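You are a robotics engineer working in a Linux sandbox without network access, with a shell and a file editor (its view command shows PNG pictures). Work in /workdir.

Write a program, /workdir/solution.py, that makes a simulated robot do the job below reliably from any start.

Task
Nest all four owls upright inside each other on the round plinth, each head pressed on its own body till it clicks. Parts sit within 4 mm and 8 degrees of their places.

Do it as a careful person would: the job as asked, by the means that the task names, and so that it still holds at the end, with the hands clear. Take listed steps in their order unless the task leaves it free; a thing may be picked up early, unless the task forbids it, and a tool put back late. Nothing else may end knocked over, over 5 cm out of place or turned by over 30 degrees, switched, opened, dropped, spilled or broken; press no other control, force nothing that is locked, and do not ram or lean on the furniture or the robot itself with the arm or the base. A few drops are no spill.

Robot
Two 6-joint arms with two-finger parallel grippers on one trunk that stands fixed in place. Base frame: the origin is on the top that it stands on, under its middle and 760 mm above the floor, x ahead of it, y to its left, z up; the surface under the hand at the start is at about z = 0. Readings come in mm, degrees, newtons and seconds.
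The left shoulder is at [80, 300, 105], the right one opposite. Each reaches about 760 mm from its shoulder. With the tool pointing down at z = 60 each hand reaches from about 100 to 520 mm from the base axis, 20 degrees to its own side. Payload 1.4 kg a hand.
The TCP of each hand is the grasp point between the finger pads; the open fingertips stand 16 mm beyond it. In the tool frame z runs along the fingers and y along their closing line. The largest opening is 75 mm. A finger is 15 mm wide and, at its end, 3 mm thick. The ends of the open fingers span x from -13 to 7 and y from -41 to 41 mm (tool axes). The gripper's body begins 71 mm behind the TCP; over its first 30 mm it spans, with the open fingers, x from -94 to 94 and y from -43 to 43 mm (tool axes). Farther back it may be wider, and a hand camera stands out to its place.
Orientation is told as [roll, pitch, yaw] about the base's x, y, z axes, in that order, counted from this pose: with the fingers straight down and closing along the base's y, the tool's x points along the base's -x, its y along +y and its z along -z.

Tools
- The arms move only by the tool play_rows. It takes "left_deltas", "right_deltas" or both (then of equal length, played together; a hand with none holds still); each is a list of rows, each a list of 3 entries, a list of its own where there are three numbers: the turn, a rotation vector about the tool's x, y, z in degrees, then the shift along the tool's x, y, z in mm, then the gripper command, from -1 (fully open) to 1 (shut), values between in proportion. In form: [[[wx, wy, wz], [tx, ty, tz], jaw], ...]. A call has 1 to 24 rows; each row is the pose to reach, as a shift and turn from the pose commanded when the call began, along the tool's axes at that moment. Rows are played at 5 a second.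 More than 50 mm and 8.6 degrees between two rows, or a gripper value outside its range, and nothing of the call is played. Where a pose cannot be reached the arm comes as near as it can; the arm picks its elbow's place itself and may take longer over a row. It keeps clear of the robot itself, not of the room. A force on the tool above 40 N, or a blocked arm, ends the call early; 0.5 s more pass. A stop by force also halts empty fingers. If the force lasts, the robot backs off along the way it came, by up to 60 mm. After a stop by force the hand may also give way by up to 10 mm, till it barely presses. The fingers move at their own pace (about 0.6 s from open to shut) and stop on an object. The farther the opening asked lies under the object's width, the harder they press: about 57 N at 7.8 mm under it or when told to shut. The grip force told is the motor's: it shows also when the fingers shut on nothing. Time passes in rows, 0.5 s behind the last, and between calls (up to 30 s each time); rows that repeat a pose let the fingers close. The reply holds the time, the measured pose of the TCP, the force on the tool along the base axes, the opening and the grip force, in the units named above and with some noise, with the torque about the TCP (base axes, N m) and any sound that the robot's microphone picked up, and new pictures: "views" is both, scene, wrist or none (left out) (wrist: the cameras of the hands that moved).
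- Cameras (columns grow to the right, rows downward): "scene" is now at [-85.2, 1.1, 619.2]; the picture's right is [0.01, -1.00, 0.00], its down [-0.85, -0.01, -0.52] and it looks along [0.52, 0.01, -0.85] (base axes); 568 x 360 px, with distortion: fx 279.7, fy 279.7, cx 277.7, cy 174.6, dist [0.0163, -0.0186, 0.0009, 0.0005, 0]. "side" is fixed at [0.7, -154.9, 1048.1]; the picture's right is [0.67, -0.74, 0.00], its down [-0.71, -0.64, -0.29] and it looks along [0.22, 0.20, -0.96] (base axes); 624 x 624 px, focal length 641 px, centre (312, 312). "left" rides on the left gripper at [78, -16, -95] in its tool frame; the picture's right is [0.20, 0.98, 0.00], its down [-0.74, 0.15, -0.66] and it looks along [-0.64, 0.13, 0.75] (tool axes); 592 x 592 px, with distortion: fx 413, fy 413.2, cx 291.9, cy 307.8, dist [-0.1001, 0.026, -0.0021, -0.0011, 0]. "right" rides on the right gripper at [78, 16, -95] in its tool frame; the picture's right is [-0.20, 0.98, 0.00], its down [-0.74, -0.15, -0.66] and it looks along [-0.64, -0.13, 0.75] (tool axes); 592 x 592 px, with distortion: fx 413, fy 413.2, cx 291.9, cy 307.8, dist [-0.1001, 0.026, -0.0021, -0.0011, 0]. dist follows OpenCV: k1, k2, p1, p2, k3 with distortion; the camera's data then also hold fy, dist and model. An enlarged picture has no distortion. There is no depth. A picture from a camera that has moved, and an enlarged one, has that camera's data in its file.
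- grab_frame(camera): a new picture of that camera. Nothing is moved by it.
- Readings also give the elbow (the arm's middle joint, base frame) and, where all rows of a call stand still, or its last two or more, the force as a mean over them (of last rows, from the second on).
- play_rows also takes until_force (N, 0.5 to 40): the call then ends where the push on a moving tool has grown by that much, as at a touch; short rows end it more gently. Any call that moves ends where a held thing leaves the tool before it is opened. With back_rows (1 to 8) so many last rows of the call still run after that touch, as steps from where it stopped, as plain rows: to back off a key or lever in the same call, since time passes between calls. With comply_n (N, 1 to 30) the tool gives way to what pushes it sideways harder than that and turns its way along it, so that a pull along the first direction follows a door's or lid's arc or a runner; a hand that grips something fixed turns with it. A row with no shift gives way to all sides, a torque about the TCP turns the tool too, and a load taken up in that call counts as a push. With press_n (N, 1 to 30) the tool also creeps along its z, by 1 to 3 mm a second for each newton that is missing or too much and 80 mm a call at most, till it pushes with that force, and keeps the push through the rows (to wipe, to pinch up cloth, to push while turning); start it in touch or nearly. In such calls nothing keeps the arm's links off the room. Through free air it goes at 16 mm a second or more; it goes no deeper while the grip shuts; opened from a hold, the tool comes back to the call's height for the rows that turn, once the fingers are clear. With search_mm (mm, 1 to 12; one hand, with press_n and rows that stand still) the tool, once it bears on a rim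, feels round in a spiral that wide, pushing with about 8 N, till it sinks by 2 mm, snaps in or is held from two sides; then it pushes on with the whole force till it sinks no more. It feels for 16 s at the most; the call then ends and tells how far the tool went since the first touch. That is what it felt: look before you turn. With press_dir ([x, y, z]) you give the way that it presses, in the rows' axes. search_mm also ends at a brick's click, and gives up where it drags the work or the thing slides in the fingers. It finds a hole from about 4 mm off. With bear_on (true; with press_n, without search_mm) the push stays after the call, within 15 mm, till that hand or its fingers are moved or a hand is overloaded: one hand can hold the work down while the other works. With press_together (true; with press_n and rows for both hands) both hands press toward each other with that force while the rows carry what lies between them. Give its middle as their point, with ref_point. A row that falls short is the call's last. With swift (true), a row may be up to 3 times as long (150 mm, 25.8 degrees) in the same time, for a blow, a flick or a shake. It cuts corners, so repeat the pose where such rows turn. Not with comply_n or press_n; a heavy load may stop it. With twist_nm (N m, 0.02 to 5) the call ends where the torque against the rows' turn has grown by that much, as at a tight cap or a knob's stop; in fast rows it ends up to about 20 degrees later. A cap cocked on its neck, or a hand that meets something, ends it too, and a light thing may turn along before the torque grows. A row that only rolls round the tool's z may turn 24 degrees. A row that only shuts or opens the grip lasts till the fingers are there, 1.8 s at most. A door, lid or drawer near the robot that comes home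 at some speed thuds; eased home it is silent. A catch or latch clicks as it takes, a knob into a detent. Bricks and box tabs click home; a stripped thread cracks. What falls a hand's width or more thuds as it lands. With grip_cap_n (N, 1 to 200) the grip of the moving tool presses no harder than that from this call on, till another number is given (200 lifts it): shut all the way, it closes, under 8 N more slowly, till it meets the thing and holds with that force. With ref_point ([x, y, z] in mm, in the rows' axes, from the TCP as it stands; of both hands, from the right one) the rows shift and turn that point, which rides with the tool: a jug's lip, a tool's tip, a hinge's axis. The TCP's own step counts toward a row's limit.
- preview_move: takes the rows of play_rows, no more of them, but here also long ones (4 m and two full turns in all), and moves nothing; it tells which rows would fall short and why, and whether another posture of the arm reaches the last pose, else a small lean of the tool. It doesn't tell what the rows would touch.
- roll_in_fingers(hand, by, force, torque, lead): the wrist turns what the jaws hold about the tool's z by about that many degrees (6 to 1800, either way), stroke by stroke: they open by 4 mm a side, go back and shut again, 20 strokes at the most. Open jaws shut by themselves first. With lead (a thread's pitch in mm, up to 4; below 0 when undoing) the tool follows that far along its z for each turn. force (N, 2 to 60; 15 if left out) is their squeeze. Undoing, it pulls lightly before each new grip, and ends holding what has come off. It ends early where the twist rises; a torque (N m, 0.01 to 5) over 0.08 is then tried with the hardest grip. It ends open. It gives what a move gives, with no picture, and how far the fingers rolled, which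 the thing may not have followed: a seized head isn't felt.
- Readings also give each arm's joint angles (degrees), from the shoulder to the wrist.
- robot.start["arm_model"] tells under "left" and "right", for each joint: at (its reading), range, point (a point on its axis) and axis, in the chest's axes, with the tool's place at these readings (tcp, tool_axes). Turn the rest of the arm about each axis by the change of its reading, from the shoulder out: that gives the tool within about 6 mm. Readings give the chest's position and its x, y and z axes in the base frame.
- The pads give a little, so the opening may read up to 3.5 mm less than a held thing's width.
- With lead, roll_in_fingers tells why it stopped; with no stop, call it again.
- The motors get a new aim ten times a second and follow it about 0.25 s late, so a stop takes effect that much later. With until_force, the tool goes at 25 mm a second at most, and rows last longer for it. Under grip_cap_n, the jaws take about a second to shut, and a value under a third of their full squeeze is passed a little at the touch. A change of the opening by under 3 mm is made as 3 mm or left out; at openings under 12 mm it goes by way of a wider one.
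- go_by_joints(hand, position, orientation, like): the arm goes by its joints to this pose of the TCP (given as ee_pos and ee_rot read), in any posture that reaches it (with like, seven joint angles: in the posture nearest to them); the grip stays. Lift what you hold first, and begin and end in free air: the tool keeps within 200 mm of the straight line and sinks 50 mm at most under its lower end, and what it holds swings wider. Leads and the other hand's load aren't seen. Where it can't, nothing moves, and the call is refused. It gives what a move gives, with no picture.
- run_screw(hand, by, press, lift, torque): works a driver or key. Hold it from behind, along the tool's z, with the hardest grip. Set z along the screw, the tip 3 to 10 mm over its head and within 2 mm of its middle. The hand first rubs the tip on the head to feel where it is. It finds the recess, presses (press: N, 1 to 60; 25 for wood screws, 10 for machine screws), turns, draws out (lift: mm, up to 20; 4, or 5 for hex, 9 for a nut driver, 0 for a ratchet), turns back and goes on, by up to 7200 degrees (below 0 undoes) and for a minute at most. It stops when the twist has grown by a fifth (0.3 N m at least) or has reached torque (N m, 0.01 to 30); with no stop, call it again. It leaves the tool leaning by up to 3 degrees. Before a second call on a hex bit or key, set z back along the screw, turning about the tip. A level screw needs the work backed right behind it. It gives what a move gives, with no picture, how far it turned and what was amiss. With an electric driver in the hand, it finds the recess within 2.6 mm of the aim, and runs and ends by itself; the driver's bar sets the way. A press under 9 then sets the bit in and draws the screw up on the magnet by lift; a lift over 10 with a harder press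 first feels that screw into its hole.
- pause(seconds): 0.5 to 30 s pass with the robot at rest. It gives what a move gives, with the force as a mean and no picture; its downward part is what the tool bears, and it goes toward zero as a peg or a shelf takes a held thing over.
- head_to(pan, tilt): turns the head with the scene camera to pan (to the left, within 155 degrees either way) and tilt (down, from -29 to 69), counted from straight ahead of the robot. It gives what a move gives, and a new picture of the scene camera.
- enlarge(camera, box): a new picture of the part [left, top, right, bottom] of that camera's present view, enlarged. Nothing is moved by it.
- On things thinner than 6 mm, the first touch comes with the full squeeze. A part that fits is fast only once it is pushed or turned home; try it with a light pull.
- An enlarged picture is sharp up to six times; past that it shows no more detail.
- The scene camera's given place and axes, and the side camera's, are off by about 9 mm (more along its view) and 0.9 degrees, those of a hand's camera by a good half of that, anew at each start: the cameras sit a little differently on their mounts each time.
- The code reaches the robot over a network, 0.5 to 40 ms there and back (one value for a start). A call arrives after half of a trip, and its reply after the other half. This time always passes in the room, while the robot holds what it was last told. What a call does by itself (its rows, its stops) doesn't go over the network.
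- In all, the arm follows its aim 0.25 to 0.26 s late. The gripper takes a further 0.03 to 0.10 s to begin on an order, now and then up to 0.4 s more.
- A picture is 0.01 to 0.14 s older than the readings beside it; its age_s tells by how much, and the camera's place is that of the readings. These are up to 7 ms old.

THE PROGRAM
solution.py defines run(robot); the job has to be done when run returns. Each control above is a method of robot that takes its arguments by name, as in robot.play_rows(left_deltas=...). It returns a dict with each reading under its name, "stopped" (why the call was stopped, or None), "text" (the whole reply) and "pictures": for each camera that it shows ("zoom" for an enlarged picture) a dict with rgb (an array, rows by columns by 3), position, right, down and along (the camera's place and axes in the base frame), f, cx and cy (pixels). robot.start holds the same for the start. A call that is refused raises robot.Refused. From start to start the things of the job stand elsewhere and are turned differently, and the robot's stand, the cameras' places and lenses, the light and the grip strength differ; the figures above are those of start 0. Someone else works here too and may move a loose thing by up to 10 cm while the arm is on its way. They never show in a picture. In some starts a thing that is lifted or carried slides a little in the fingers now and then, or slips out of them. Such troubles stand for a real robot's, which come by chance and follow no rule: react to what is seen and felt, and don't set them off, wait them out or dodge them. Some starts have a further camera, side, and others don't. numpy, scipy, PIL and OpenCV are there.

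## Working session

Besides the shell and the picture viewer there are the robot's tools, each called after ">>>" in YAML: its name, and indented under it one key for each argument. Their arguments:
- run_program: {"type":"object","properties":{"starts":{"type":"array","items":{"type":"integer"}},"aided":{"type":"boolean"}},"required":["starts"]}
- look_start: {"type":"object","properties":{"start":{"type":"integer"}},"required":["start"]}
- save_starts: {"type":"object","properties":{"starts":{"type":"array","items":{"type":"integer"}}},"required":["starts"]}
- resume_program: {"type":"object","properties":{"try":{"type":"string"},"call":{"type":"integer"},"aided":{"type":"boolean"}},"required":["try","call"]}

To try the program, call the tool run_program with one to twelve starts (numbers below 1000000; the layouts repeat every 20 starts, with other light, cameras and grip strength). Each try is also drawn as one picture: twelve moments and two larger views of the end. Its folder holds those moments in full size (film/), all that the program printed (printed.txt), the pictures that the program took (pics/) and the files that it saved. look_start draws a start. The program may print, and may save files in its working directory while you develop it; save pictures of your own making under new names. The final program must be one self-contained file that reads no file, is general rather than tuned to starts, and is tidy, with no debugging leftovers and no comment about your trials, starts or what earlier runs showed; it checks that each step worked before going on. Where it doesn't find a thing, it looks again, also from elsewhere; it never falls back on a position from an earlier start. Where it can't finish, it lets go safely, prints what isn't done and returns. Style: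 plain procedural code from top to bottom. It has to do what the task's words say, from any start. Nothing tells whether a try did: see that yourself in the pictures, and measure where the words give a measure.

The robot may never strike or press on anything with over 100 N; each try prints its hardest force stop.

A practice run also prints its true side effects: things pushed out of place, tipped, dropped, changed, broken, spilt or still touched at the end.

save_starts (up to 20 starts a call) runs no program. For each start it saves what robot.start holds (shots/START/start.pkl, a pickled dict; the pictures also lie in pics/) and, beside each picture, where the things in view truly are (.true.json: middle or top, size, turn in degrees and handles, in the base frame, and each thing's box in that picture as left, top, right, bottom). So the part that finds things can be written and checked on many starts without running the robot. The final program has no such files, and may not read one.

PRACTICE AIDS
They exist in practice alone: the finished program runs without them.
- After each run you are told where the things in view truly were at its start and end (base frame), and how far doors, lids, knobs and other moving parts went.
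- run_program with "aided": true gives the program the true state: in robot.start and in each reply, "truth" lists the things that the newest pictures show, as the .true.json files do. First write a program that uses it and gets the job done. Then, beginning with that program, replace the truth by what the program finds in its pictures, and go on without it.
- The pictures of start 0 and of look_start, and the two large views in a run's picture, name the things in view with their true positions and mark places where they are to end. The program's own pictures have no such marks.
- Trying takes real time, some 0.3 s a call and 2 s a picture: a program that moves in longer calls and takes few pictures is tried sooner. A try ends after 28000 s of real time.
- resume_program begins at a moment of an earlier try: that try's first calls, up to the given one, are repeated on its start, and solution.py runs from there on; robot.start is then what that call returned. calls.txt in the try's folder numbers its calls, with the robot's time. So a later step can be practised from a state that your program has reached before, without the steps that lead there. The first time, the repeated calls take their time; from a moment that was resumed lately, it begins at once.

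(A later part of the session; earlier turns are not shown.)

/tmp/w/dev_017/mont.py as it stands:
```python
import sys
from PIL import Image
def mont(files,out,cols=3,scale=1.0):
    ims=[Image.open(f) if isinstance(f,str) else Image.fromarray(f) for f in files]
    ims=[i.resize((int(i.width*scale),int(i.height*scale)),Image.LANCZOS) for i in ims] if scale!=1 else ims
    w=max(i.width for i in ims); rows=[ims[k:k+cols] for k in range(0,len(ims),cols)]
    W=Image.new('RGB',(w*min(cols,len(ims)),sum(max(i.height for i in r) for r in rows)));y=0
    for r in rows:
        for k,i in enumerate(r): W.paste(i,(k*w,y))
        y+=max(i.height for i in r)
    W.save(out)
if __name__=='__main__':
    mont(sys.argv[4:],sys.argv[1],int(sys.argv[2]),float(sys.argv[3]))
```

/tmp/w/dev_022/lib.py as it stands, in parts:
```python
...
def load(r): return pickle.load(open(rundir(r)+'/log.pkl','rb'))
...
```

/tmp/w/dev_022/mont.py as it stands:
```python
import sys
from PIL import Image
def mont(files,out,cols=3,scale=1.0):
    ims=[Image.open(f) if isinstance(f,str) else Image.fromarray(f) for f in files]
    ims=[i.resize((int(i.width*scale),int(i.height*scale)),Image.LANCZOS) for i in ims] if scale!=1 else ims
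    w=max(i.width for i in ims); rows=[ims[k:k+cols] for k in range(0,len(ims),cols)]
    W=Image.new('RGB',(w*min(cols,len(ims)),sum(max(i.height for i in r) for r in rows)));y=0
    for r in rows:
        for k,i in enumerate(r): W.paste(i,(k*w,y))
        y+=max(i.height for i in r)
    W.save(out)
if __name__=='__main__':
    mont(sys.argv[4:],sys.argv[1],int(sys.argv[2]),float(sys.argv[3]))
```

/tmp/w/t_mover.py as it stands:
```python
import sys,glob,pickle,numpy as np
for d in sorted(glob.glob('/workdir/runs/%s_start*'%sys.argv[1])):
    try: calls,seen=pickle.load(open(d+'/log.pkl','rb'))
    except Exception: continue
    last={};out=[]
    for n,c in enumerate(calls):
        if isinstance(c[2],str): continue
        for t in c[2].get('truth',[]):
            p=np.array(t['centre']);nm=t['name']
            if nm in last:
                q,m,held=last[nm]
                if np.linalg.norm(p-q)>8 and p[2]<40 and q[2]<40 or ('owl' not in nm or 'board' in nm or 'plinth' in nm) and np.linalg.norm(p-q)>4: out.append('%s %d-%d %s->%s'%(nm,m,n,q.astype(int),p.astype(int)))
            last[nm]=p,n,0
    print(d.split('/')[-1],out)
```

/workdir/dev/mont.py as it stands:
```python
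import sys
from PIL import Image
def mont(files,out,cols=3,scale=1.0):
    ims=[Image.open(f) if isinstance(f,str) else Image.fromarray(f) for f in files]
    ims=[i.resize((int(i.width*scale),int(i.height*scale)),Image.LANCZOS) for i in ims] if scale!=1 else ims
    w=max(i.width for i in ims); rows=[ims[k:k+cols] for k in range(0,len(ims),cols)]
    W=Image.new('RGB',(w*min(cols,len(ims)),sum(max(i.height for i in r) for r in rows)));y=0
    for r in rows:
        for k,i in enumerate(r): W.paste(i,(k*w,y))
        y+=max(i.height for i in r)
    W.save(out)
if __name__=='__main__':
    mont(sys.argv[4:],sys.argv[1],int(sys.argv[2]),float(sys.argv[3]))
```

```bash
cd /workdir/runs && python /tmp/w/t_mover.py 023 | sed "s/'lid [^']*', *//g"; grep -v "steer to\|  nest foot\|press \|play \|lead" 023_start17/trace.txt | cut -c1-210 | sed -n 12,150p
```

```text
023_start11 ['lid 6-268 [ 640 -600   88]->[680  90 107]']
023_start14 []
023_start15 ['lid 6-58 [ 640 -550   88]->[680 140 107]']
023_start17 ['large owl body 143-144 [250  61  37]->[251  52  37]', 'owl plinth 143-144 [250  60   9]->[251  53   9]', 'small owl head 431-432 [314 175  12]->[314 178  -9]', 'small owl head 433-434 [314 178  -9]->[307 188  -9]', 'small owl head 435-436 [306 189  -9]->[278 225  -9]', 'small owl head 436-437 [278 225  -9]->[273 232  -9]', 'small owl head 437-438 [273 232  -9]->[266 243  -9]', 'small owl head 442-443 [261 250  -9]->[254 262  -9]', 'large owl head 443-444 [235 356  32]->[226 378  32]', 'small owl head 443-444 [254 262  -9]->[223 325  18]', 'owl head board 443-444 [187 265   4]->[174 265   4]', 'small owl head 503-504 [331 261  18]->[323 264  18]']
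023_start4 []
023_start6 ['small owl body 140-141 [ 308 -126   19]->[367 -98  16]']
25    follow large body [313.3 -240.5 27.8] [-0.02 -0.36 0.93] m 0.83
30    follow large body [312.2 -239.5 28.6] [-0.02 -0.36 0.93] m 0.83
31 pinch miss [-0.06 0.74 0.51]
34    follow large body [306.7 -255.7 108.7] [-0.01 -0.35 0.94] m 0.83
34 held [4.4 -0.3 20.8] [-0.28 0.01 -0.96] open 56.70
72    inspect seated 1 foot 13.4 off [0.3 1.5] tilt 0.1 m 0.97 0.87 base [247.2 45.5 10.3] [-0.01 0.05]
72 ===== medium body 62.90
80    spot far 0.97 paper 0 medium body [181.6 -43.9 45.2] [0.00 0.36 0.93] m 0.89
80   thing medium body [189.0 -45.0 29.0] tilt 21 m 0.89 true [196.0, -28.0, 25.0] 21
80   thing plinth [247.0 45.0 9.0] tilt 0 m 0.00 true [250.0, 60.0, 9.0] 0
82 grip right cost -0.1 + 0.0 lean 18 q [68.0 17.0 103.0 62.0 95.0 -8.0] [62.0 19.0 91.0 51.0 90.0 2.0]  [247.2 45.5 60.2] [-0.00 -0.00 1.00]
85    again medium body [197.8 -17.7 26.1] [-0.03 0.34 0.94] m 0.92
89    again medium body [198.1 -17.1 25.9] [-0.03 0.34 0.94] m 0.94
93    follow medium body [197.6 -17.5 25.9] [-0.03 0.34 0.94] m 0.94
98    follow medium body [197.5 -19.6 26.7] [-0.04 0.33 0.94] m 0.84
102 pinch miss [-0.14 0.17 0.44]
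105    follow medium body [193.7 -19.3 110.1] [-0.03 0.34 0.94] m 0.88
105 held [3.7 -0.1 20.1] [-0.28 -0.01 -0.96] open 45.50
112 TEXT ['stopped in row 2 (right hand): the held thing left the tool; the commanded pose is now the measured one']
112 TROUBLE the right arm stopped: stopped in row 2 (right hand): the held thing left the tool; the commanded pose is now the measured one
122    spot far 0.97 paper 0 medium body [184.3 199.6 40.4] [-0.10 -0.12 -0.99] m 0.64
128    inspect seated 0 foot 17.0 off [-0.02 0.44] tilt 0.0 m 0.21 0.77 base [247.0 48.2 38.6] [-0.01 0.05]
128    loose seated 0 foot 47.4 off [-2.1 -7.0] tilt 24.2 m 0.92 0.77 base [247.0 48.2 38.6] [-0.01 0.05]
129 preview right hand would fall short: row 1, 2, 3, 4, 5, 6, 7, 8 (row 1: the arm would meet the other arm; short by 8.0
131 grip left cost 3.5 + 0.0 lean 18 q [40.0 -9.0 126.0 36.0 79.0 46.0] [53.0 3.0 111.0 48.0 88.0 -6.0]  [247.2 46.9 61.8] [0.00 -0.00 1.00]
134    again medium body [250.1 51.0 71.7] [0.11 0.43 0.89] m 0.82
138    follow medium body [249.8 52.3 71.5] [0.11 0.43 0.89] m 0.80
141    follow medium body [247.5 52.6 71.9] [0.10 0.43 0.90] m 0.76
143 pinch miss [-0.4 -0.2 1.3]
144 TEXT ['stopped in row 1 (left hand): the held thing left the tool; the commanded pose is now the measured one']
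144 TROUBLE the left arm stopped: stopped in row 1 (left hand): the held thing left the tool; the commanded pose is now the measured one
156    spot far 0.98 paper 0 medium body [183.6 168.2 37.3] [-0.14 -0.10 -0.99] m 0.65
158    spot far 1.03 paper 0 medium body [-17.4 -9.3 12.4] [1.00 -0.01 0.08] m 0.41
166    spot far 0.96 paper 0 medium body [177.8 181.5 45.2] [-0.11 -0.10 -0.99] m 0.59
175    spot far 0.97 paper 0 medium body [179.7 175.2 39.8] [-0.09 -0.10 -0.99] m 0.63
183    spot far 1.00 paper 0 medium body [184.1 178.7 21.4] [-0.05 0.01 -1.00] m 0.76
184    spot far 1.01 paper 0 medium body [-8.7 -0.3 17.9] [0.00 -0.99 0.15] m 0.42
192    spot far 0.97 paper 0 medium body [199.7 177.7 29.5] [0.01 -0.02 -1.00] m 0.68
198    spot far 0.98 paper 0 medium body [187.5 170.1 27.5] [0.01 -0.04 -1.00] m 0.76
202    spot far 0.98 paper 0 medium body [172.3 168.1 27.0] [0.01 -0.01 -1.00] m 0.65
206    spot far 0.98 paper 0 medium body [188.4 172.0 27.5] [0.13 -0.07 -0.99] m 0.84
210    spot far 0.97 paper 0 medium body [191.3 173.2 29.0] [-0.02 -0.07 -1.00] m 0.76
214    spot far 0.98 paper 0 medium body [200.5 183.2 28.3] [0.02 -0.04 -1.00] m 0.73
232    spot far 0.95 paper 0 medium body [177.6 196.9 36.2] [-0.00 -0.00 -1.00] m 0.75
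241    spot far 0.97 paper 0 medium body [182.2 182.6 31.2] [0.01 0.04 -1.00] m 0.63
247    spot far 1.06 paper 0 medium body [392.8 -430.4 11.7] [-0.00 1.00 0.07] m 0.56
255    inspect seated 1 foot 17.0 off [-0.12 0.39] tilt 0.0 m 1.00 0.97 base [247.0 39.3 37.7] [-0.00 0.05]
255 ===== small body 249.60
263    spot far 0.96 paper 0 small body [280.1 -70.5 44.4] [-0.00 -0.00 1.00] m 0.87
263   thing small body [295.0 -73.0 20.0] tilt 0 m 0.87 true [295.0, -46.0, 24.0] 0
263   thing plinth [247.0 38.0 9.0] tilt 0 m 0.00 true [251.0, 53.0, 9.0] 0
265 grip right cost -0.2 + 0.0 lean 18 q [44.0 8.0 116.0 38.0 90.0 -1.0] [61.0 18.0 93.0 51.0 90.0 1.0]  [247.1 37.9 63.2] [-0.00 -0.00 1.00]
268    again small body [299.2 -39.0 24.1] [-0.04 -0.01 1.00] m 0.90
272    again small body [300.8 -38.3 25.3] [-0.04 -0.01 1.00] m 0.90
276    follow small body [299.4 -38.6 25.1] [-0.04 -0.01 1.00] m 0.93
281    follow small body [296.8 -39.0 25.7] [-0.05 -0.02 1.00] m 0.83
285 pinch miss [0.02 -0.32 0.50]
288    follow small body [297.6 -38.5 108.4] [-0.04 -0.01 1.00] m 0.85
288 held [2.9 -0.4 17.5] [-0.29 0.01 -0.96] open 34.60
318    inspect seated 1 foot 21.0 off [-0.04 0.36] tilt 0.0 m 1.00 0.97 base [248.3 38.7 38.8] [-0.01 0.05]
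318 ===== baby 301.00
326    spot far 0.96 paper 0 baby [224.6 -196.4 51.9] [-0.01 0.00 1.00] m 0.95
326   thing baby [239.0 -204.0 26.0] tilt 1 m 0.95 true [240.0, -172.0, 30.0] 0
326   thing plinth [248.0 37.0 9.0] tilt 0 m 0.00 true [251.0, 53.0, 9.0] 0
328 grip right cost -0.6 + 0.1 lean 12 q [28.0 -15.0 136.0 47.0 93.0 13.0] [61.0 24.0 85.0 59.0 90.0 1.0]  [248.5 37.3 63.7] [0.00 0.00 1.00]
331    again baby [243.7 -170.1 30.6] [-0.04 0.01 1.00] m 1.00
335    again baby [245.4 -168.5 30.3] [-0.03 0.01 1.00] m 0.99
339    follow baby [244.2 -169.0 30.0] [-0.03 0.01 1.00] m 0.99
344    follow baby [242.6 -168.3 30.1] [-0.04 0.01 1.00] m 0.93
346 pinch miss [0.1 -0.2 1.1]
349    follow baby [241.1 -168.9 114.4] [-0.04 0.01 1.00] m 0.80
349 held [2.5 -0.4 15.8] [-0.17 -0.00 -0.99] open 23.10
391    inspect seated 1 foot 25.6 off [-1.3 1.1] tilt 0.0 m 0.88 0.98 base [248.1 38.9 39.0] [-0.00 0.05]
391 ===== small head 355.80
399    spot far 0.99 paper 0 small head [135.0 232.9 35.5] [-0.45 0.07 0.89] m 0.77
399   thing small head [138.0 236.0 27.0] tilt 27 m 0.77 true [144.0, 252.0, 23.0] 25
399   thing plinth [248.0 38.0 9.0] tilt 0 m 0.00 true [251.0, 53.0, 9.0] 0
400 preview right hand would fall short: row 6 (row 6: the arm would meet the robot's body; short by 6.0 mm and 0.0 degree
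401 preview right hand would fall short: row 6 (row 6: the arm would meet the robot's body; short by 5.0 mm and 0.0 degree
402 preview right hand would fall short: row 2, 5, 6, 7, 8 (row 2: joint 4 at its end (1 is at the shoulder); short by 167
403 preview right hand would fall short: row 2, 6 (row 2: joint 4 at its end (1 is at the shoulder); short by 168.0 mm and
404 preview right hand would fall short: row 4, 5, 6, 7, 8 (row 4: the arm would meet the robot's body; short by 4.0 mm an
405 preview left hand would fall short: row 3, 4, 5, 6, 7, 8 (row 3: the arm would meet the robot's body; short by 8.0 mm 
406 preview right hand would fall short: row 4, 5, 6, 7, 8 (row 4: the arm would meet the other arm; short by 32.0 mm and 
407 preview left hand would fall short: row 3, 4, 5, 8 (row 3: the arm would meet the robot's body; short by 3.0 mm and 1.
409 grip left cost 9.8 + 8.7 lean -26 q [22.0 -31.0 148.0 61.0 86.0 22.0] [33.0 27.0 105.0 71.0 101.0 -24.0] stopover [280.0 220.0 17.0] [-0.00 -0.00 1.00]
412    again small head [143.3 243.5 23.5] [-0.40 -0.11 0.91] m 0.98
416    follow small head [141.0 244.6 22.5] [-0.40 -0.11 0.91] m 0.96
419    follow small head [140.8 246.0 21.8] [-0.40 -0.11 0.91] m 0.85
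424 pinch miss [-0.08 0.11 -0.62]
427    follow small head [138.3 240.8 107.0] [-0.55 -0.02 0.83] m 0.75
427 held [7.0 -0.0 8.2] [0.48 0.03 -0.87] open 34.60
430 TEXT ['stopped in row 3 (left hand): the held thing left the tool; the commanded pose is now the measured one']
430 TROUBLE the left arm stopped: stopped in row 3 (left hand): the held thing left the tool; the commanded pose is now the measured one
442    spot far 1.01 paper 0 small head [252.1 230.5 17.6] [-0.21 0.28 -0.94] m 0.66
445    inspect seated 0 foot 34.6 off [9.1 -4.6] tilt 13.3 m 0.37 0.96 base [247.2 38.7 38.2] [-0.00 0.05]
445    loose seated 0 foot 45.6 off [-6.5 17.4] tilt 75.8 m 0.40 0.96 base [247.2 38.7 38.2] [-0.00 0.05]
453    spot far 0.98 paper 0 small head [221.9 298.9 34.5] [-0.20 -0.12 -0.97] m 0.86
453   thing small head [229.0 305.0 21.0] tilt 167 m 0.86 true [229.0, 328.0, 17.0] 166
453   thing plinth [247.0 37.0 9.0] tilt 0 m 0.00 true [251.0, 53.0, 9.0] 0
455 grip left cost 8.1 + 34.3 lean 138 q [29.0 20.0 123.0 73.0 109.0 -45.0] [19.0 -21.0 155.0 1.0 71.0 -18.0] stopover [320.0 160.0 18.0] [0.71 -0.71 -0.00]
458    again small head [226.2 323.3 13.1] [-0.15 -0.16 -0.97] m 0.84
462    follow small head [223.5 325.3 -2.9] [-0.15 -0.14 -0.98] m 0.38
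462 TROUBLE the small head is not where it was
472    spot far 0.98 paper 0 small head [215.5 323.5 36.0] [-0.20 -0.12 -0.97] m 0.81
472   thing small head [223.0 332.0 21.0] tilt 166 m 0.81 true [229.0, 328.0, 17.0] 166
472   thing plinth [244.0 55.0 9.0] tilt 0 m 0.00 true [251.0, 53.0, 9.0] 0
474 grip left cost 5.6 + 35.5 lean -138 q [10.0 -16.0 140.0 61.0 123.0 82.0] [40.0 19.0 121.0 57.0 123.0 -60.0] stopover [320.0 259.9 16.8] [0.25 0.95 -0.20]
477    again small head [233.3 322.1 16.7] [-0.15 -0.17 -0.97] m 0.87
481    follow small head [231.6 325.3 15.2] [-0.15 -0.16 -0.98] m 0.96
485    follow small head [229.9 326.3 14.7] [-0.15 -0.19 -0.97] m 0.88
487 pinch miss [0.26 0.35 -0.31]
490    follow small head [235.1 325.8 108.7] [-0.24 -0.33 -0.91] m 0.90
490 held [5.3 0.1 18.0] [0.80 -0.00 0.60] open 35.30
501 down at [0.4 -0.3 -5.5] [-1.0, -0.9, 5.0]
515    spot far 0.97 paper 0 small head [317.2 247.0 39.6] [0.38 0.90 -0.22] m 0.90
515   thing small head [329.0 255.0 22.0] tilt 103 m 0.90 true [323.0, 264.0, 18.0] 102
515   thing plinth [254.0 46.0 9.0] tilt 0 m 0.00 true [251.0, 53.0, 9.0] 0
517 grip left cost 0.8 + 30.9 lean 90 q [-2.0 20.0 106.0 68.0 83.0 63.0] [20.0 9.0 118.0 53.0 90.0 50.0] stopover [300.0 180.0 18.0] [0.87 0.50 0.00]
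520    again small head [324.1 260.7 15.0] [0.34 0.91 -0.22] m 0.93
524    follow small head [323.0 263.2 15.3] [0.33 0.92 -0.22] m 0.92
529    follow small head [322.3 263.8 15.4] [0.34 0.92 -0.22] m 0.89
530 pinch miss [0.50 -0.30 -0.11]
533    follow small head [328.5 261.4 107.9] [0.36 0.92 -0.18] m 0.92
533 held [-4.1 -0.2 8.7] [-1.00 -0.00 -0.01] open 35.00
538 TEXT ['stopped in row 1 (left hand): the held thing left the tool; the commanded pose is now the measured one']
538 TROUBLE the left arm stopped: stopped in row 1 (left hand): the held thing left the tool; the commanded pose is now the measured one
539 TEXT ['stopped in row 1 (left hand): the held thing left the tool; the commanded pose is now the measured one']
551    spot far 0.97 paper 0 small head [286.1 173.6 39.6] [0.88 0.47 -0.01] m 0.77
551   thing small head [297.0 179.0 22.0] tilt 90 m 0.77 true [297.0, 185.0, 18.0] 90
551   thing plinth [249.0 51.0 9.0] tilt 0 m 0.00 true [251.0, 53.0, 9.0] 0
553 grip left cost 1.0 + 11.1 lean 57 q [5.0 29.0 105.0 69.0 61.0 23.0] [20.0 -1.0 141.0 0.0 62.0 -29.0] stopover [360.5 119.1 16.9] [0.08 -0.14 0.99]
556    again small head [296.9 180.7 14.3] [0.85 0.52 0.02] m 0.84
560    follow small head [296.7 182.7 15.3] [0.85 0.52 0.02] m 0.89
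565    follow small head [295.3 180.9 16.8] [0.86 0.51 0.01] m 0.91
569 pinch miss [0.46 -0.44 -0.36]
572    follow small head [287.6 188.9 110.3] [0.85 0.52 0.09] m 0.86
572 held [-5.6 -0.2 9.5] [-0.83 -0.01 -0.55] open 34.60
581 down at [3.3 -1.8 5.0] [-2.3, 2.1, 5.7]
```

```bash
cd /workdir/runs && grep -v "steer to\|  nest foot\|press \|play \|lead" 023_start17/trace.txt | cut -c1-210 | sed -n 151,185p; cd ../dev; cat mo.py; python mo.py 023_start17 533 541 | cut -c1-260; python mo.py 023_start17 106 113| cut -c1-260;  python mo.py 023_start17 424 431| cut -c1-260
```

```text
595    spot far 0.98 paper 0 small head [355.1 117.0 33.1] [0.02 0.00 1.00] m 0.89
595   thing small head [364.0 119.0 21.0] tilt 1 m 0.89 true [363.0, 126.0, 17.0] 0
595   thing plinth [249.0 53.0 9.0] tilt 0 m 0.00 true [251.0, 53.0, 9.0] 0
597 grip left cost -0.3 + 0.0 lean 18 q [30.0 14.0 109.0 39.0 89.0 1.0] [52.0 2.0 112.0 48.0 88.0 -7.0]  [249.1 53.0 71.2] [0.00 -0.00 1.00]
600    again small head [364.7 116.3 17.8] [-0.04 0.04 1.00] m 0.89
604    follow small head [363.5 116.6 18.3] [-0.02 0.03 1.00] m 0.92
611    follow small head [362.4 119.6 18.3] [-0.02 0.04 1.00] m 0.94
613 pinch miss [0.01 0.22 0.51]
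616    follow small head [362.8 119.9 109.3] [-0.01 0.04 1.00] m 0.87
616 held [0.1 -0.1 9.4] [-0.27 0.03 -0.96] open 34.60
646    inspect seated 1 foot 51.7 off [-1.4 1.3] tilt 0.0 m 0.94 0.96 base [247.1 39.0 38.3] [-0.00 0.05]
649    base large body [247.7 39.8 39.2] [-0.00 0.05 1.00] m 0.96
651    base large body [247.5 40.3 38.5] [-0.00 0.05 1.00] m 0.97
652 tip miss [-0.41 -0.67 -0.06]
656 TEXT ['heard: snap']
658    pressed small head [245.6 41.8 69.9] [-0.00 0.05 1.00] m 0.94
663    inspect seated 1 foot 50.6 off [-1.2 1.5] tilt 0.0 m 0.77 0.97 base [246.7 38.7 38.2] [-0.00 0.05]
663 ===== medium head 568.90
671    spot far 0.96 paper 0 medium head [166.1 162.9 52.1] [-0.04 -0.03 1.00] m 0.91
671   thing medium head [177.0 171.0 27.0] tilt 3 m 0.91 true [181.0, 187.0, 30.0] 0
671   thing plinth [247.0 37.0 9.0] tilt 0 m 0.00 true [251.0, 53.0, 9.0] 0
673 grip left cost 0.0 + 0.2 lean 12 q [50.0 -21.0 141.0 50.0 100.0 33.0] [55.0 10.0 102.0 56.0 89.0 -5.0]  [246.8 37.3 78.0] [0.00 -0.00 1.00]
676    again medium head [177.1 174.5 29.8] [-0.04 0.04 1.00] m 0.95
680    follow medium head [177.9 177.0 30.8] [-0.03 0.05 1.00] m 0.98
683    follow medium head [177.7 177.9 30.4] [-0.01 0.05 1.00] m 0.92
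686 pinch miss [0.2 0.2 1.5]
689    follow medium head [176.5 179.1 138.0] [-0.02 0.02 1.00] m 0.90
689 held [0.6 -0.1 7.7] [-0.18 0.00 -0.98] open 46.90
689 TROUBLE the medium head did not come along
691 TEXT ['heard: thud']
699    spot far 0.96 paper 0 medium head [164.8 168.2 52.6] [-0.04 -0.03 1.00] m 0.90
699   thing medium head [176.0 176.0 27.0] tilt 3 m 0.90 true [180.0, 189.0, 30.0] 0
699   thing plinth [247.0 41.0 9.0] tilt 0 m 0.00 true [251.0, 53.0, 9.0] 0
701 grip left cost -0.4 + 0.8 lean 4 q [47.0 -14.0 137.0 53.0 94.0 17.0] [55.0 17.0 94.0 66.0 90.0 -5.0]  [246.7 40.9 78.0] [0.00 -0.00 1.00]
704    again medium head [175.6 177.8 29.5] [-0.02 0.04 1.00] m 0.82
from lib import *
f=lambda v:' '.join('%5.2f'%x for x in v)
for m in motions(sys.argv[1]):
    if int(sys.argv[2])<=m.n<=int(sys.argv[3]): print(m.n,m.hand[0],m.rows,'ask',f(m.a1-m.q0),'| got',f(m.q1-m.q0),'| lag',f(m.a1-m.q1))
535 l 6 ask 23.79 -8.23  4.92 -7.58  6.48 -13.94 | got 23.66 -7.64  4.67 -7.58  6.24 -13.47 | lag  0.13 -0.59  0.26  0.00  0.25 -0.47
536 l 3 ask  0.13  0.76 10.71 -11.79  0.25 -0.47 | got  0.23  0.33 10.52 -11.83  0.10  0.13 | lag -0.10  0.43  0.19  0.04  0.15 -0.60
537 l 2 ask -0.10  2.05  4.75 -6.15  0.15 -0.60 | got -0.06  1.35  4.79 -6.22 -0.06 -0.06 | lag -0.05  0.70 -0.04  0.07  0.21 -0.55
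538 l 1 ask -0.05  1.07  0.74 -1.08  0.21 -0.55 | got -0.18  0.29 -0.10 -0.05 -0.02 -0.28 | lag  0.13  0.78  0.84 -1.03  0.23 -0.27
539 l 1 ask  0.00  0.00  0.00  0.00  0.00  0.00 | got -0.00 -0.63 -0.59  0.50 -0.21 -0.00 | lag  0.00  0.63  0.59 -0.50  0.21  0.00
540 l 1 ask  0.00  0.00  0.00  0.00  0.00  0.00 | got  0.02 -0.02 -0.06  0.06 -0.14  0.02 | lag -0.02  0.02  0.06 -0.06  0.14 -0.02
541 l 1 ask -0.02  0.02  0.06 -0.06  0.14 -0.02 | got -0.06 -0.01  0.01 -0.08 -0.07 -0.06 | lag  0.04  0.02  0.05  0.02  0.21  0.03
107 r 1 ask  0.23 -0.77 -0.35  0.27 -0.01  0.43 | got -0.01  0.03 -0.04  0.01  0.00 -0.01 | lag  0.24 -0.80 -0.31  0.26 -0.01  0.43
110 r 4 ask -7.20  0.82 -1.81 -17.32 -6.13  9.15 | got -7.01  0.72 -1.99 -16.36 -5.76  8.95 | lag -0.19  0.11  0.18 -0.96 -0.38  0.20
112 r 2 ask  0.37 -4.25  6.98 -12.25  0.83  0.43 | got  0.34 -3.80  6.81 -11.99  0.47  0.37 | lag  0.03 -0.44  0.17 -0.27  0.36  0.06
113 r 1 ask  0.00  0.00  0.00  0.00  0.00  0.00 | got -0.03  0.02 -0.03  0.01 -0.01 -0.02 | lag  0.03 -0.02  0.03 -0.01  0.01  0.02
424 l 1 ask  0.03  0.02  0.00 -0.98  0.09  0.03 | got -0.04 -0.22 -0.02 -0.21  0.03 -0.01 | lag  0.07  0.24  0.02 -0.77  0.06  0.05
425 l 1 ask  0.07  0.24  0.02 -0.77  0.06  0.05 | got  0.02  0.12 -0.00 -0.12  0.01 -0.08 | lag  0.05  0.13  0.03 -0.65  0.05  0.12
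426 l 6 ask  1.66 -15.51 -14.78 18.27 -0.23  1.64 | got  1.54 -15.27 -14.17 17.96 -0.15  1.34 | lag  0.12 -0.24 -0.61  0.31 -0.07  0.30
429 l 9 ask  5.66 43.33 -30.67  1.24  8.05 -55.79 | got  5.49 42.99 -30.08  0.77  7.70 -55.28 | lag  0.17  0.34 -0.59  0.47  0.34 -0.51
430 l 3 ask  0.17 13.79 -0.10 -0.26  0.34 -0.51 | got  0.10 13.54  0.21 -0.42  0.07 -0.50 | lag  0.07  0.25 -0.31  0.15  0.28 -0.01
431 l 1 ask  0.00  0.00  0.00  0.00  0.00  0.00 | got -0.04 -0.01 -0.00  0.01  0.02 -0.04 | lag  0.04  0.01  0.00 -0.01 -0.02  0.04
```

View /workdir/runs/023_start17/film.png

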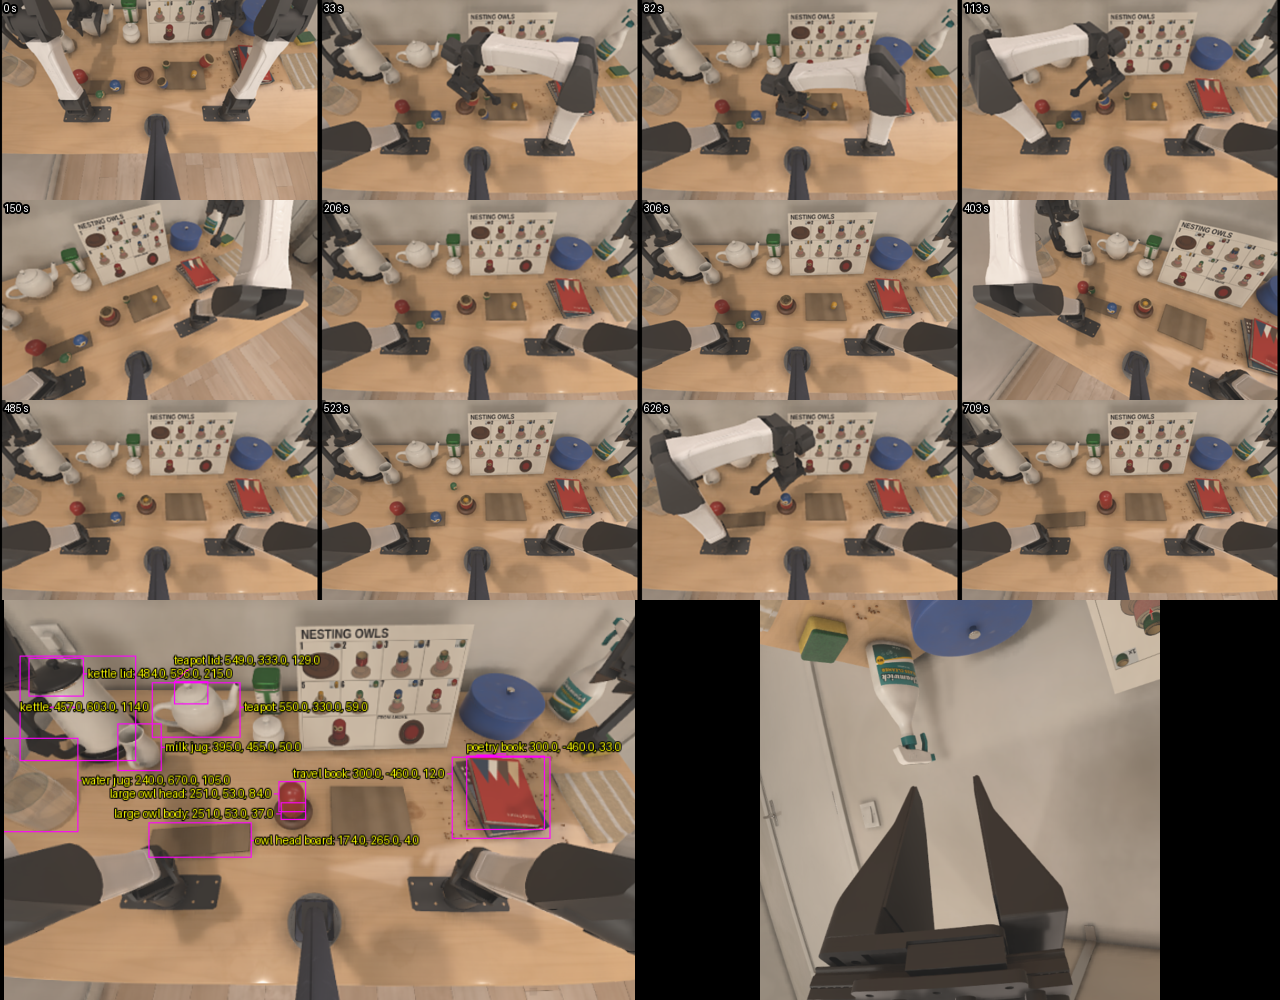

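```bash
cat > /tmp/w/grip.py <<'E'
import sys,glob,pickle,numpy as np
d=glob.glob('/workdir/runs/%s'%sys.argv[1])[0]
calls,seen=pickle.load(open(d+'/log.pkl','rb'))
for a,b in zip(sys.argv[2::2],sys.argv[3::2]):
  for n in range(int(a),int(b)+1):
    nm,k,r=calls[n]
    if isinstance(r,str): print(n,nm,r); continue
    h='left' if 'left_deltas' in k or k.get('camera')=='left' or k.get('hand')=='left' else 'right'
    tr=[(t['name'][:6],t['centre'],t['tilt']) for t in r.get('truth',[]) if 'owl' in t['name'] and 'board' not in t['name'] and t['centre'][2]>90]
    rows=k.get(h+'_deltas')
    print(n,nm,h[0],len(rows) if rows else '',rows[-1][2] if rows else '',{q:r.get(h+'_'+q) for q in ('opening','grasp_force','ee_pos','wrist_force')},r.get('clock'),str(r.get('stopped'))[:30],tr)
  print()
E
python /tmp/w/grip.py 023_start17 686 692 535 541 108 113 143 145 427 431 | cut -c1-250 | sed "s/'opening'/o/;s/'grasp_force'/g/;s/'ee_pos'/p/;s/'wrist_force'/F/"
```

```text
686 play_rows l 1 -0.8400000000000001 {o: 68.9, g: 0.1, p: [176.2, 178.2, 36.9], F: [0.4, -1.1, -0.4]} 583.7 None []
687 play_rows l 1 1.0 {o: 45.8, g: 26.3, p: [175.8, 178.5, 37.2], F: [-0.2, 0.9, 0.6]} 585.4 None []
688 play_rows l 8 1.0 {o: 46.9, g: 0.1, p: [175.6, 179.6, 145.7], F: [-0.9, 0.2, -1.0]} 587.6 None [('medium', [179.0, 187.0, 131.0], 1)]
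689 enlarge l   {o: None, g: None, p: None, F: None} None None [('medium', [179.0, 187.0, 131.0], 1)]
690 play_rows l 1 1.0 {o: 45.8, g: 31.9, p: [175.7, 179.7, 145.7], F: [-0.6, 0.7, -0.4]} 588.9 None [('medium', [179.0, 187.0, 130.0], 1)]
691 play_rows l 1 -0.3866666666666667 {o: 51.8, g: 0.0, p: [175.8, 179.8, 145.7], F: [-0.1, -0.3, 0.3]} 589.8 None []
692 preview_move l 11 -0.3866666666666667 {o: None, g: None, p: None, F: None} None None []

535 play_rows l 6 1.0 {o: 35.0, g: 26.1, p: [297.1, 176.6, 122.4], F: [3.3, 0.0, 0.8]} 475.5 None [('small ', [301.0, 183.0, 114.0], 90)]
536 play_rows l 3 1.0 {o: 35.0, g: 26.6, p: [296.8, 175.8, 74.4], F: [0.7, -0.2, 0.5]} 476.7 None []
537 play_rows l 2 1.0 {o: 35.0, g: 0.1, p: [296.3, 176.1, 47.7], F: [0.1, 0.6, 0.7]} 477.6 None []
538 play_rows l 1 1.0 {o: 25.2, g: 0.9, p: [297.0, 176.8, 46.8], F: [-1.0, 0.4, 0.9]} 478.0 stopped in row 1 (left hand):  []
539 play_rows l 1 1.0 {o: 0.0, g: 5.7, p: [298.5, 175.6, 52.1], F: [0.1, -1.2, 2.5]} 479.0 stopped in row 1 (left hand):  []
540 play_rows l 1 1.0 {o: 0.0, g: 5.6, p: [298.4, 175.1, 52.5], F: [0.2, -0.1, 1.3]} 479.7 None []
541 play_rows l 1 -0.09333333333333327 {o: 41.3, g: 0.0, p: [298.7, 175.1, 52.5], F: [0.9, 0.3, 1.0]} 480.8 None []

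108 preview_move r 1 1.0 {o: None, g: None, p: None, F: None} None None [('medium', [194.0, -26.0, 108.0], 22)]
109 preview_move r 4 1.0 {o: None, g: None, p: None, F: None} None None [('medium', [194.0, -26.0, 108.0], 22)]
110 play_rows r 4 1.0 {o: 45.5, g: 26.9, p: [240.7, 47.0, 127.6], F: [-2.6, -3.8, -2.4]} 90.9 None [('medium', [240.0, 41.0, 104.0], 3)]
111 enlarge r   {o: None, g: None, p: None, F: None} None None [('medium', [240.0, 41.0, 104.0], 3)]
112 play_rows r 2 1.0 {o: 25.5, g: 0.1, p: [249.5, 67.2, 126.8], F: [1.2, 2.2, 1.3]} 92.3 stopped in row 2 (right hand): []
113 play_rows r 1 1.0 {o: 9.4, g: 0.1, p: [249.7, 67.2, 126.8], F: [0.9, 1.4, -0.1]} 93.0 None []

143 play_rows l 1 -0.8400000000000001 {o: 68.9, g: 0.1, p: [247.6, 61.8, 89.5], F: [0.6, -0.3, 0.4]} 120.7 None []
144 play_rows l 1 1.0 {o: 0.0, g: 35.5, p: [247.6, 66.2, 88.0], F: [-0.2, 0.7, 0.7]} 123.9 stopped in row 1 (left hand):  []
145 play_rows l 1 1.0 {o: 0.0, g: 35.6, p: [247.8, 67.0, 88.1], F: [0.8, 0.2, -0.3]} 124.6 None []

427 enlarge l   {o: None, g: None, p: None, F: None} None None [('small ', [139.0, 247.0, 108.0], 36)]
428 preview_move l 9 1.0 {o: None, g: None, p: None, F: None} None None [('small ', [139.0, 247.0, 108.0], 36)]
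429 play_rows l 9 1.0 {o: 34.6, g: 26.1, p: [283.6, 213.6, 119.0], F: [-2.0, 2.2, -0.6]} 380.6 None [('small ', [284.0, 225.0, 117.0], 17)]
430 play_rows l 3 1.0 {o: 19.6, g: 0.1, p: [282.0, 214.8, 67.1], F: [-1.2, 1.6, 1.5]} 382.2 stopped in row 3 (left hand):  []
431 play_rows l 1 1.0 {o: 0.0, g: 0.0, p: [282.1, 215.0, 67.2], F: [-0.2, 1.1, 0.2]} 382.9 None []
```

```bash
cd /workdir/runs; grep -v "steer to\|  nest foot\|press \|play \|lead" 023_start4/trace.txt | cut -c1-250 | sed -n '/===== large head/,$p' | head -40;  grep -v "steer to\|  nest foot\|press \|play \|lead" 023_start6/trace.txt | cut -c1-210 | sed -n '/===== small body/,/===== baby/p'
```

```text
395 ===== large head 281.90
404    spot far 1.06 paper 0 large head [164.5 195.3 3.2] [-0.17 0.12 0.98] m 0.78
404   thing large head [152.0 185.0 36.0] tilt 12 m 0.78 true [142.0, 207.0, 32.0] 12
404   thing plinth [255.0 -105.0 9.0] tilt 0 m 0.00 true [250.0, -90.0, 9.0] 0
405 preview right hand would fall short: row 6 (row 6: the arm would meet the other arm; short by 10.0 mm and 0.0 degrees;
406 preview right hand would fall short: row 1 (row 1: joint 4 at its end (1 is at the shoulder); short by 278.0 mm and 64
408 grip right cost 0.7 + 0.3 lean 26 q [82.0 42.0 67.0 51.0 96.0 -12.0] [45.0 -14.0 125.0 43.0 90.0 0.0]  [255.3 -104.7 87.0] [-0.00 0.00 1.00]
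412    again large head [158.0 196.3 36.0] [-0.21 0.04 0.98] m 0.86
416    follow large head [154.9 201.0 35.7] [-0.22 0.07 0.97] m 0.83
417 TEXT ['right hand out of reach, approached as far as the arm can: row 1 (row 1: the arm would meet the other arm; short by 3.0 mm and 0.0 degrees)']
417 TROUBLE the right arm stopped: out of reach
429    spot far 1.06 paper 0 large head [170.2 206.9 3.3] [-0.17 0.12 0.98] m 0.78
429   thing large head [158.0 196.0 36.0] tilt 12 m 0.78 true [142.0, 207.0, 32.0] 12
429   thing plinth [261.0 -93.0 9.0] tilt 0 m 0.00 true [250.0, -90.0, 9.0] 0
430 preview right hand would fall short: row 1, 3, 4, 5, 6, 7, 8 (row 1: joint 4 at its end (1 is at the shoulder); short 
432 grip right cost 0.9 + 0.3 lean 26 q [81.0 47.0 58.0 57.0 89.0 -26.0] [46.0 -11.0 123.0 42.0 90.0 1.0]  [261.0 -93.1 87.0] [-0.00 0.00 1.00]
436    again large head [157.9 196.6 35.9] [-0.21 0.03 0.98] m 0.90
440    follow large head [154.0 200.6 36.4] [-0.22 0.06 0.97] m 0.91
445 TEXT ["right hand out of reach, approached as far as the arm can: row 1 (row 1: the arm would meet the robot's body; short by 7.0 mm and 0.0 degrees)"]
445 TROUBLE the right arm stopped: out of reach
457    spot far 1.06 paper 0 large head [170.1 207.2 3.4] [-0.17 0.12 0.98] m 0.79
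457   thing large head [158.0 197.0 36.0] tilt 12 m 0.79 true [142.0, 207.0, 32.0] 12
457   thing plinth [261.0 -93.0 9.0] tilt 0 m 0.00 true [250.0, -90.0, 9.0] 0
458 preview right hand would fall short: row 1, 3, 4, 5, 6, 7, 8 (row 1: joint 4 at its end (1 is at the shoulder); short 
460 grip left cost 1.5 + 0.1 lean 12 q [48.0 -45.0 151.0 54.0 102.0 47.0] [63.0 38.0 61.0 70.0 91.0 3.0]  [261.0 -92.7 87.0] [0.00 -0.00 1.00]
463    again large head [151.7 197.3 26.4] [-0.32 -0.22 0.92] m 0.80
464 preview left hand would fall short: row 4, 5, 6, 7, 8 (row 4: the arm would meet the robot's body; short by 19.0 mm an
465 preview left hand would fall short: row 4, 5, 6, 7, 8 (row 4: the arm would meet the robot's body; short by 41.0 mm an
466 preview right hand would fall short: row 2, 3, 4, 5, 6, 7, 8 (row 2: the arm would meet the other arm; short by 33.0 m
467 preview left hand would fall short: row 4, 5, 6, 7, 8 (row 4: the arm would meet the robot's body; short by 22.0 mm an
468 preview right hand would fall short: row 3, 4, 5, 6, 7, 8 (row 3: the arm would meet the other arm; short by 10.0 mm a
469 preview right hand would fall short: row 3, 4, 5, 6, 7, 8 (row 3: the arm would meet the other arm; short by 9.0 mm an
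470 preview right hand would fall short: row 1, 2, 3, 4, 5, 6, 7, 8 (row 1: joint 4 at its end (1 is at the shoulder); sho
471 preview right hand would fall short: row 2, 3, 4, 5, 6, 7, 8 (row 2: the arm would meet the other arm; short by 42.0 m
472 preview right hand would fall short: row 1, 2, 3, 4, 5, 6, 7, 8 (row 1: joint 4 at its end (1 is at the shoulder); sho
473 preview right hand would fall short: row 2, 3, 4, 5, 6, 7, 8 (row 2: the arm would meet the other arm; short by 33.0 m
474 preview right hand would fall short: row 1, 3, 4, 5, 6, 7, 8 (row 1: joint 4 at its end (1 is at the shoulder); short 
475 preview left hand would fall short: row 4, 5, 6, 7, 8 (row 4: the arm would meet the robot's body; short by 15.0 mm an
476 preview right hand would fall short: row 1, 2, 3, 4, 5, 6, 7, 8 (row 1: joint 4 at its end (1 is at the shoulder); sho
477 preview right hand would fall short: row 2, 3, 4, 5, 6, 7, 8 (row 2: the arm would meet the other arm; short by 45.0 m
125 ===== small body 94.30
133    spot far 1.00 paper 0 small body [311.5 -110.4 22.6] [0.02 0.34 0.94] m 0.91
133   thing small body [311.0 -110.0 24.0] tilt 20 m 0.91 true [308.0, -126.0, 19.0] 20
133   thing plinth [305.0 -24.0 9.0] tilt 0 m 0.00 true [300.0, -40.0, 9.0] 0
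135 grip right cost 0.1 + 0.3 lean 26 q [42.0 13.0 109.0 51.0 90.0 -34.0] [49.0 7.0 108.0 39.0 92.0 3.0]  [304.9 -24.3 63.7] [-0.00 0.00 1.00]
138    again small body [311.5 -115.0 24.1] [-0.03 0.31 0.95] m 0.72
142    follow small body [324.2 -117.0 38.2] [-0.56 0.41 0.72] m 0.11
142 TROUBLE the small body is not where it was
152    spot far 1.00 paper 0 small body [370.8 -86.9 19.3] [0.01 0.01 1.00] m 0.84
152   thing small body [370.0 -87.0 20.0] tilt 1 m 0.84 true [367.0, -98.0, 16.0] 0
152   thing plinth [306.0 -29.0 9.0] tilt 0 m 0.00 true [300.0, -40.0, 9.0] 0
154 grip left cost 0.3 + 0.0 lean 18 q [51.0 46.0 60.0 56.0 91.0 6.0] [53.0 23.0 86.0 53.0 88.0 -7.0]  [305.5 -29.1 63.2] [0.00 -0.00 1.00]
157    again small body [365.7 -114.5 23.0] [-0.02 0.06 1.00] m 0.85
161    again small body [363.9 -116.4 22.5] [-0.01 0.06 1.00] m 0.83
165    follow small body [362.2 -113.3 22.2] [-0.01 0.07 1.00] m 0.87
169    follow small body [361.4 -111.8 22.7] [-0.03 0.08 1.00] m 0.73
175 pinch miss [0.29 -0.68 0.02]
178    follow small body [362.4 -110.6 112.6] [-0.05 0.11 0.99] m 0.80
178 held [4.3 -0.1 18.5] [-0.28 -0.01 -0.96] open 34.50
210    inspect seated 1 foot 21.0 off [-0.44 0.10] tilt 0.0 m 1.00 0.99 base [304.1 -25.1 39.6] [-0.05 -0.03]
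210 ===== baby 165.00
```

```bash
cd /workdir/runs; grep -v "steer to\|  nest foot\|press \|play \|lead" 023_start4/trace.txt | cut -c1-200 | sed -n '/===== large head/,$p' | tail -n +41 | head -40; python ../dev/mont.py /tmp/w/m.png 3 0.65 023_start4/v404.jpg 023_start4/v412.jpg 023_start4/v416.jpg 023_start4/v440.jpg 023_start4/v463.jpg $(ls 023_start4/v49*.jpg 023_start4/v50*.jpg| head -1)
```

```text
478 preview right hand would fall short: row 1, 2, 3, 4, 5, 6, 7, 8 (row 1: joint 4 at its end (1 is at the shoulder); sho
479 preview right hand would fall short: row 2, 3, 4, 5, 6, 7, 8 (row 2: the arm would meet the other arm; short by 61.0 m
480 preview right hand would fall short: row 2, 3, 4, 5, 6, 7, 8 (row 2: the arm would meet the other arm; short by 54.0 m
481 preview right hand would fall short: row 2, 3, 4, 5, 6, 7, 8 (row 2: the arm would meet the other arm; short by 52.0 m
482 preview right hand would fall short: row 1, 2, 3, 4, 5, 6, 7, 8 (row 1: joint 4 at its end (1 is at the shoulder); sho
484 grip left cost 2.1 + 0.1 lean 12 q [74.0 -24.0 146.0 58.0 122.0 55.0] [64.0 37.0 65.0 67.0 91.0 3.0]  [254.7 -92.0 77.0] [0.00 -0.00 1.00]
487    again large head [146.3 190.1 19.5] [0.52 -0.12 -0.85] m 0.75
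489 grip left cost -0.3 + 30.2 lean 116 q [33.0 13.0 126.0 71.0 79.0 17.0] [53.0 3.0 123.0 30.0 100.0 21.0] stopover [281.1 39.3 29.0] [0.87 -0.50 -0.00]
492    again large head [144.5 201.0 27.1] [-0.12 0.10 0.99] m 0.82
493 preview right hand would fall short: row 1, 2, 3, 4, 5, 6, 7, 8 (row 1: joint 4 at its end (1 is at the shoulder); sho
494 preview right hand would fall short: row 2, 3, 4, 5, 6, 7, 8 (row 2: the arm would meet the other arm; short by 80.0 m
495 preview right hand would fall short: row 1, 2, 3, 4, 5, 6, 7, 8 (row 1: joint 4 at its end (1 is at the shoulder); sho
496 preview right hand would fall short: row 2, 3, 4, 5, 6, 7, 8 (row 2: the arm would meet the other arm; short by 88.0 m
498 grip left cost 3.4 + 0.1 lean 12 q [50.0 -45.0 153.0 54.0 99.0 35.0] [64.0 35.0 68.0 66.0 91.0 4.0]  [247.6 -88.3 77.7] [0.00 -0.00 1.00]
501    again large head [144.1 197.4 36.5] [-0.24 0.06 0.97] m 0.88
505    follow large head [140.1 195.2 36.3] [-0.22 0.05 0.97] m 0.86
510    follow large head [138.0 196.5 35.9] [-0.23 0.07 0.97] m 0.92
513 pinch miss [0.24 -0.12 0.68]
516    follow large head [135.7 194.5 156.4] [-0.23 0.08 0.97] m 0.94
516 held [-0.6 0.7 5.6] [-0.15 0.06 -0.99] open 56.60
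556    inspect seated 1 foot 56.9 off [0.11 0.09] tilt 0.0 m 0.98 0.98 base [254.8 -104.3 32.9] [0.04 0.06]
559    base large body [256.7 -102.7 34.1] [0.03 0.05 1.00] m 0.99
561    base large body [257.2 -103.2 34.8] [0.04 0.05 1.00] m 0.94
563 tip miss [-0.1 -0.7 -1.3]
568 TEXT ['heard: snap']
570    pressed large head [256.5 -101.6 79.6] [0.04 0.06 1.00] m 0.98
575    inspect seated 1 foot 56.8 off [0.13 0.10] tilt 0.0 m 0.96 0.97 base [255.8 -103.6 32.6] [0.02 0.04]
```

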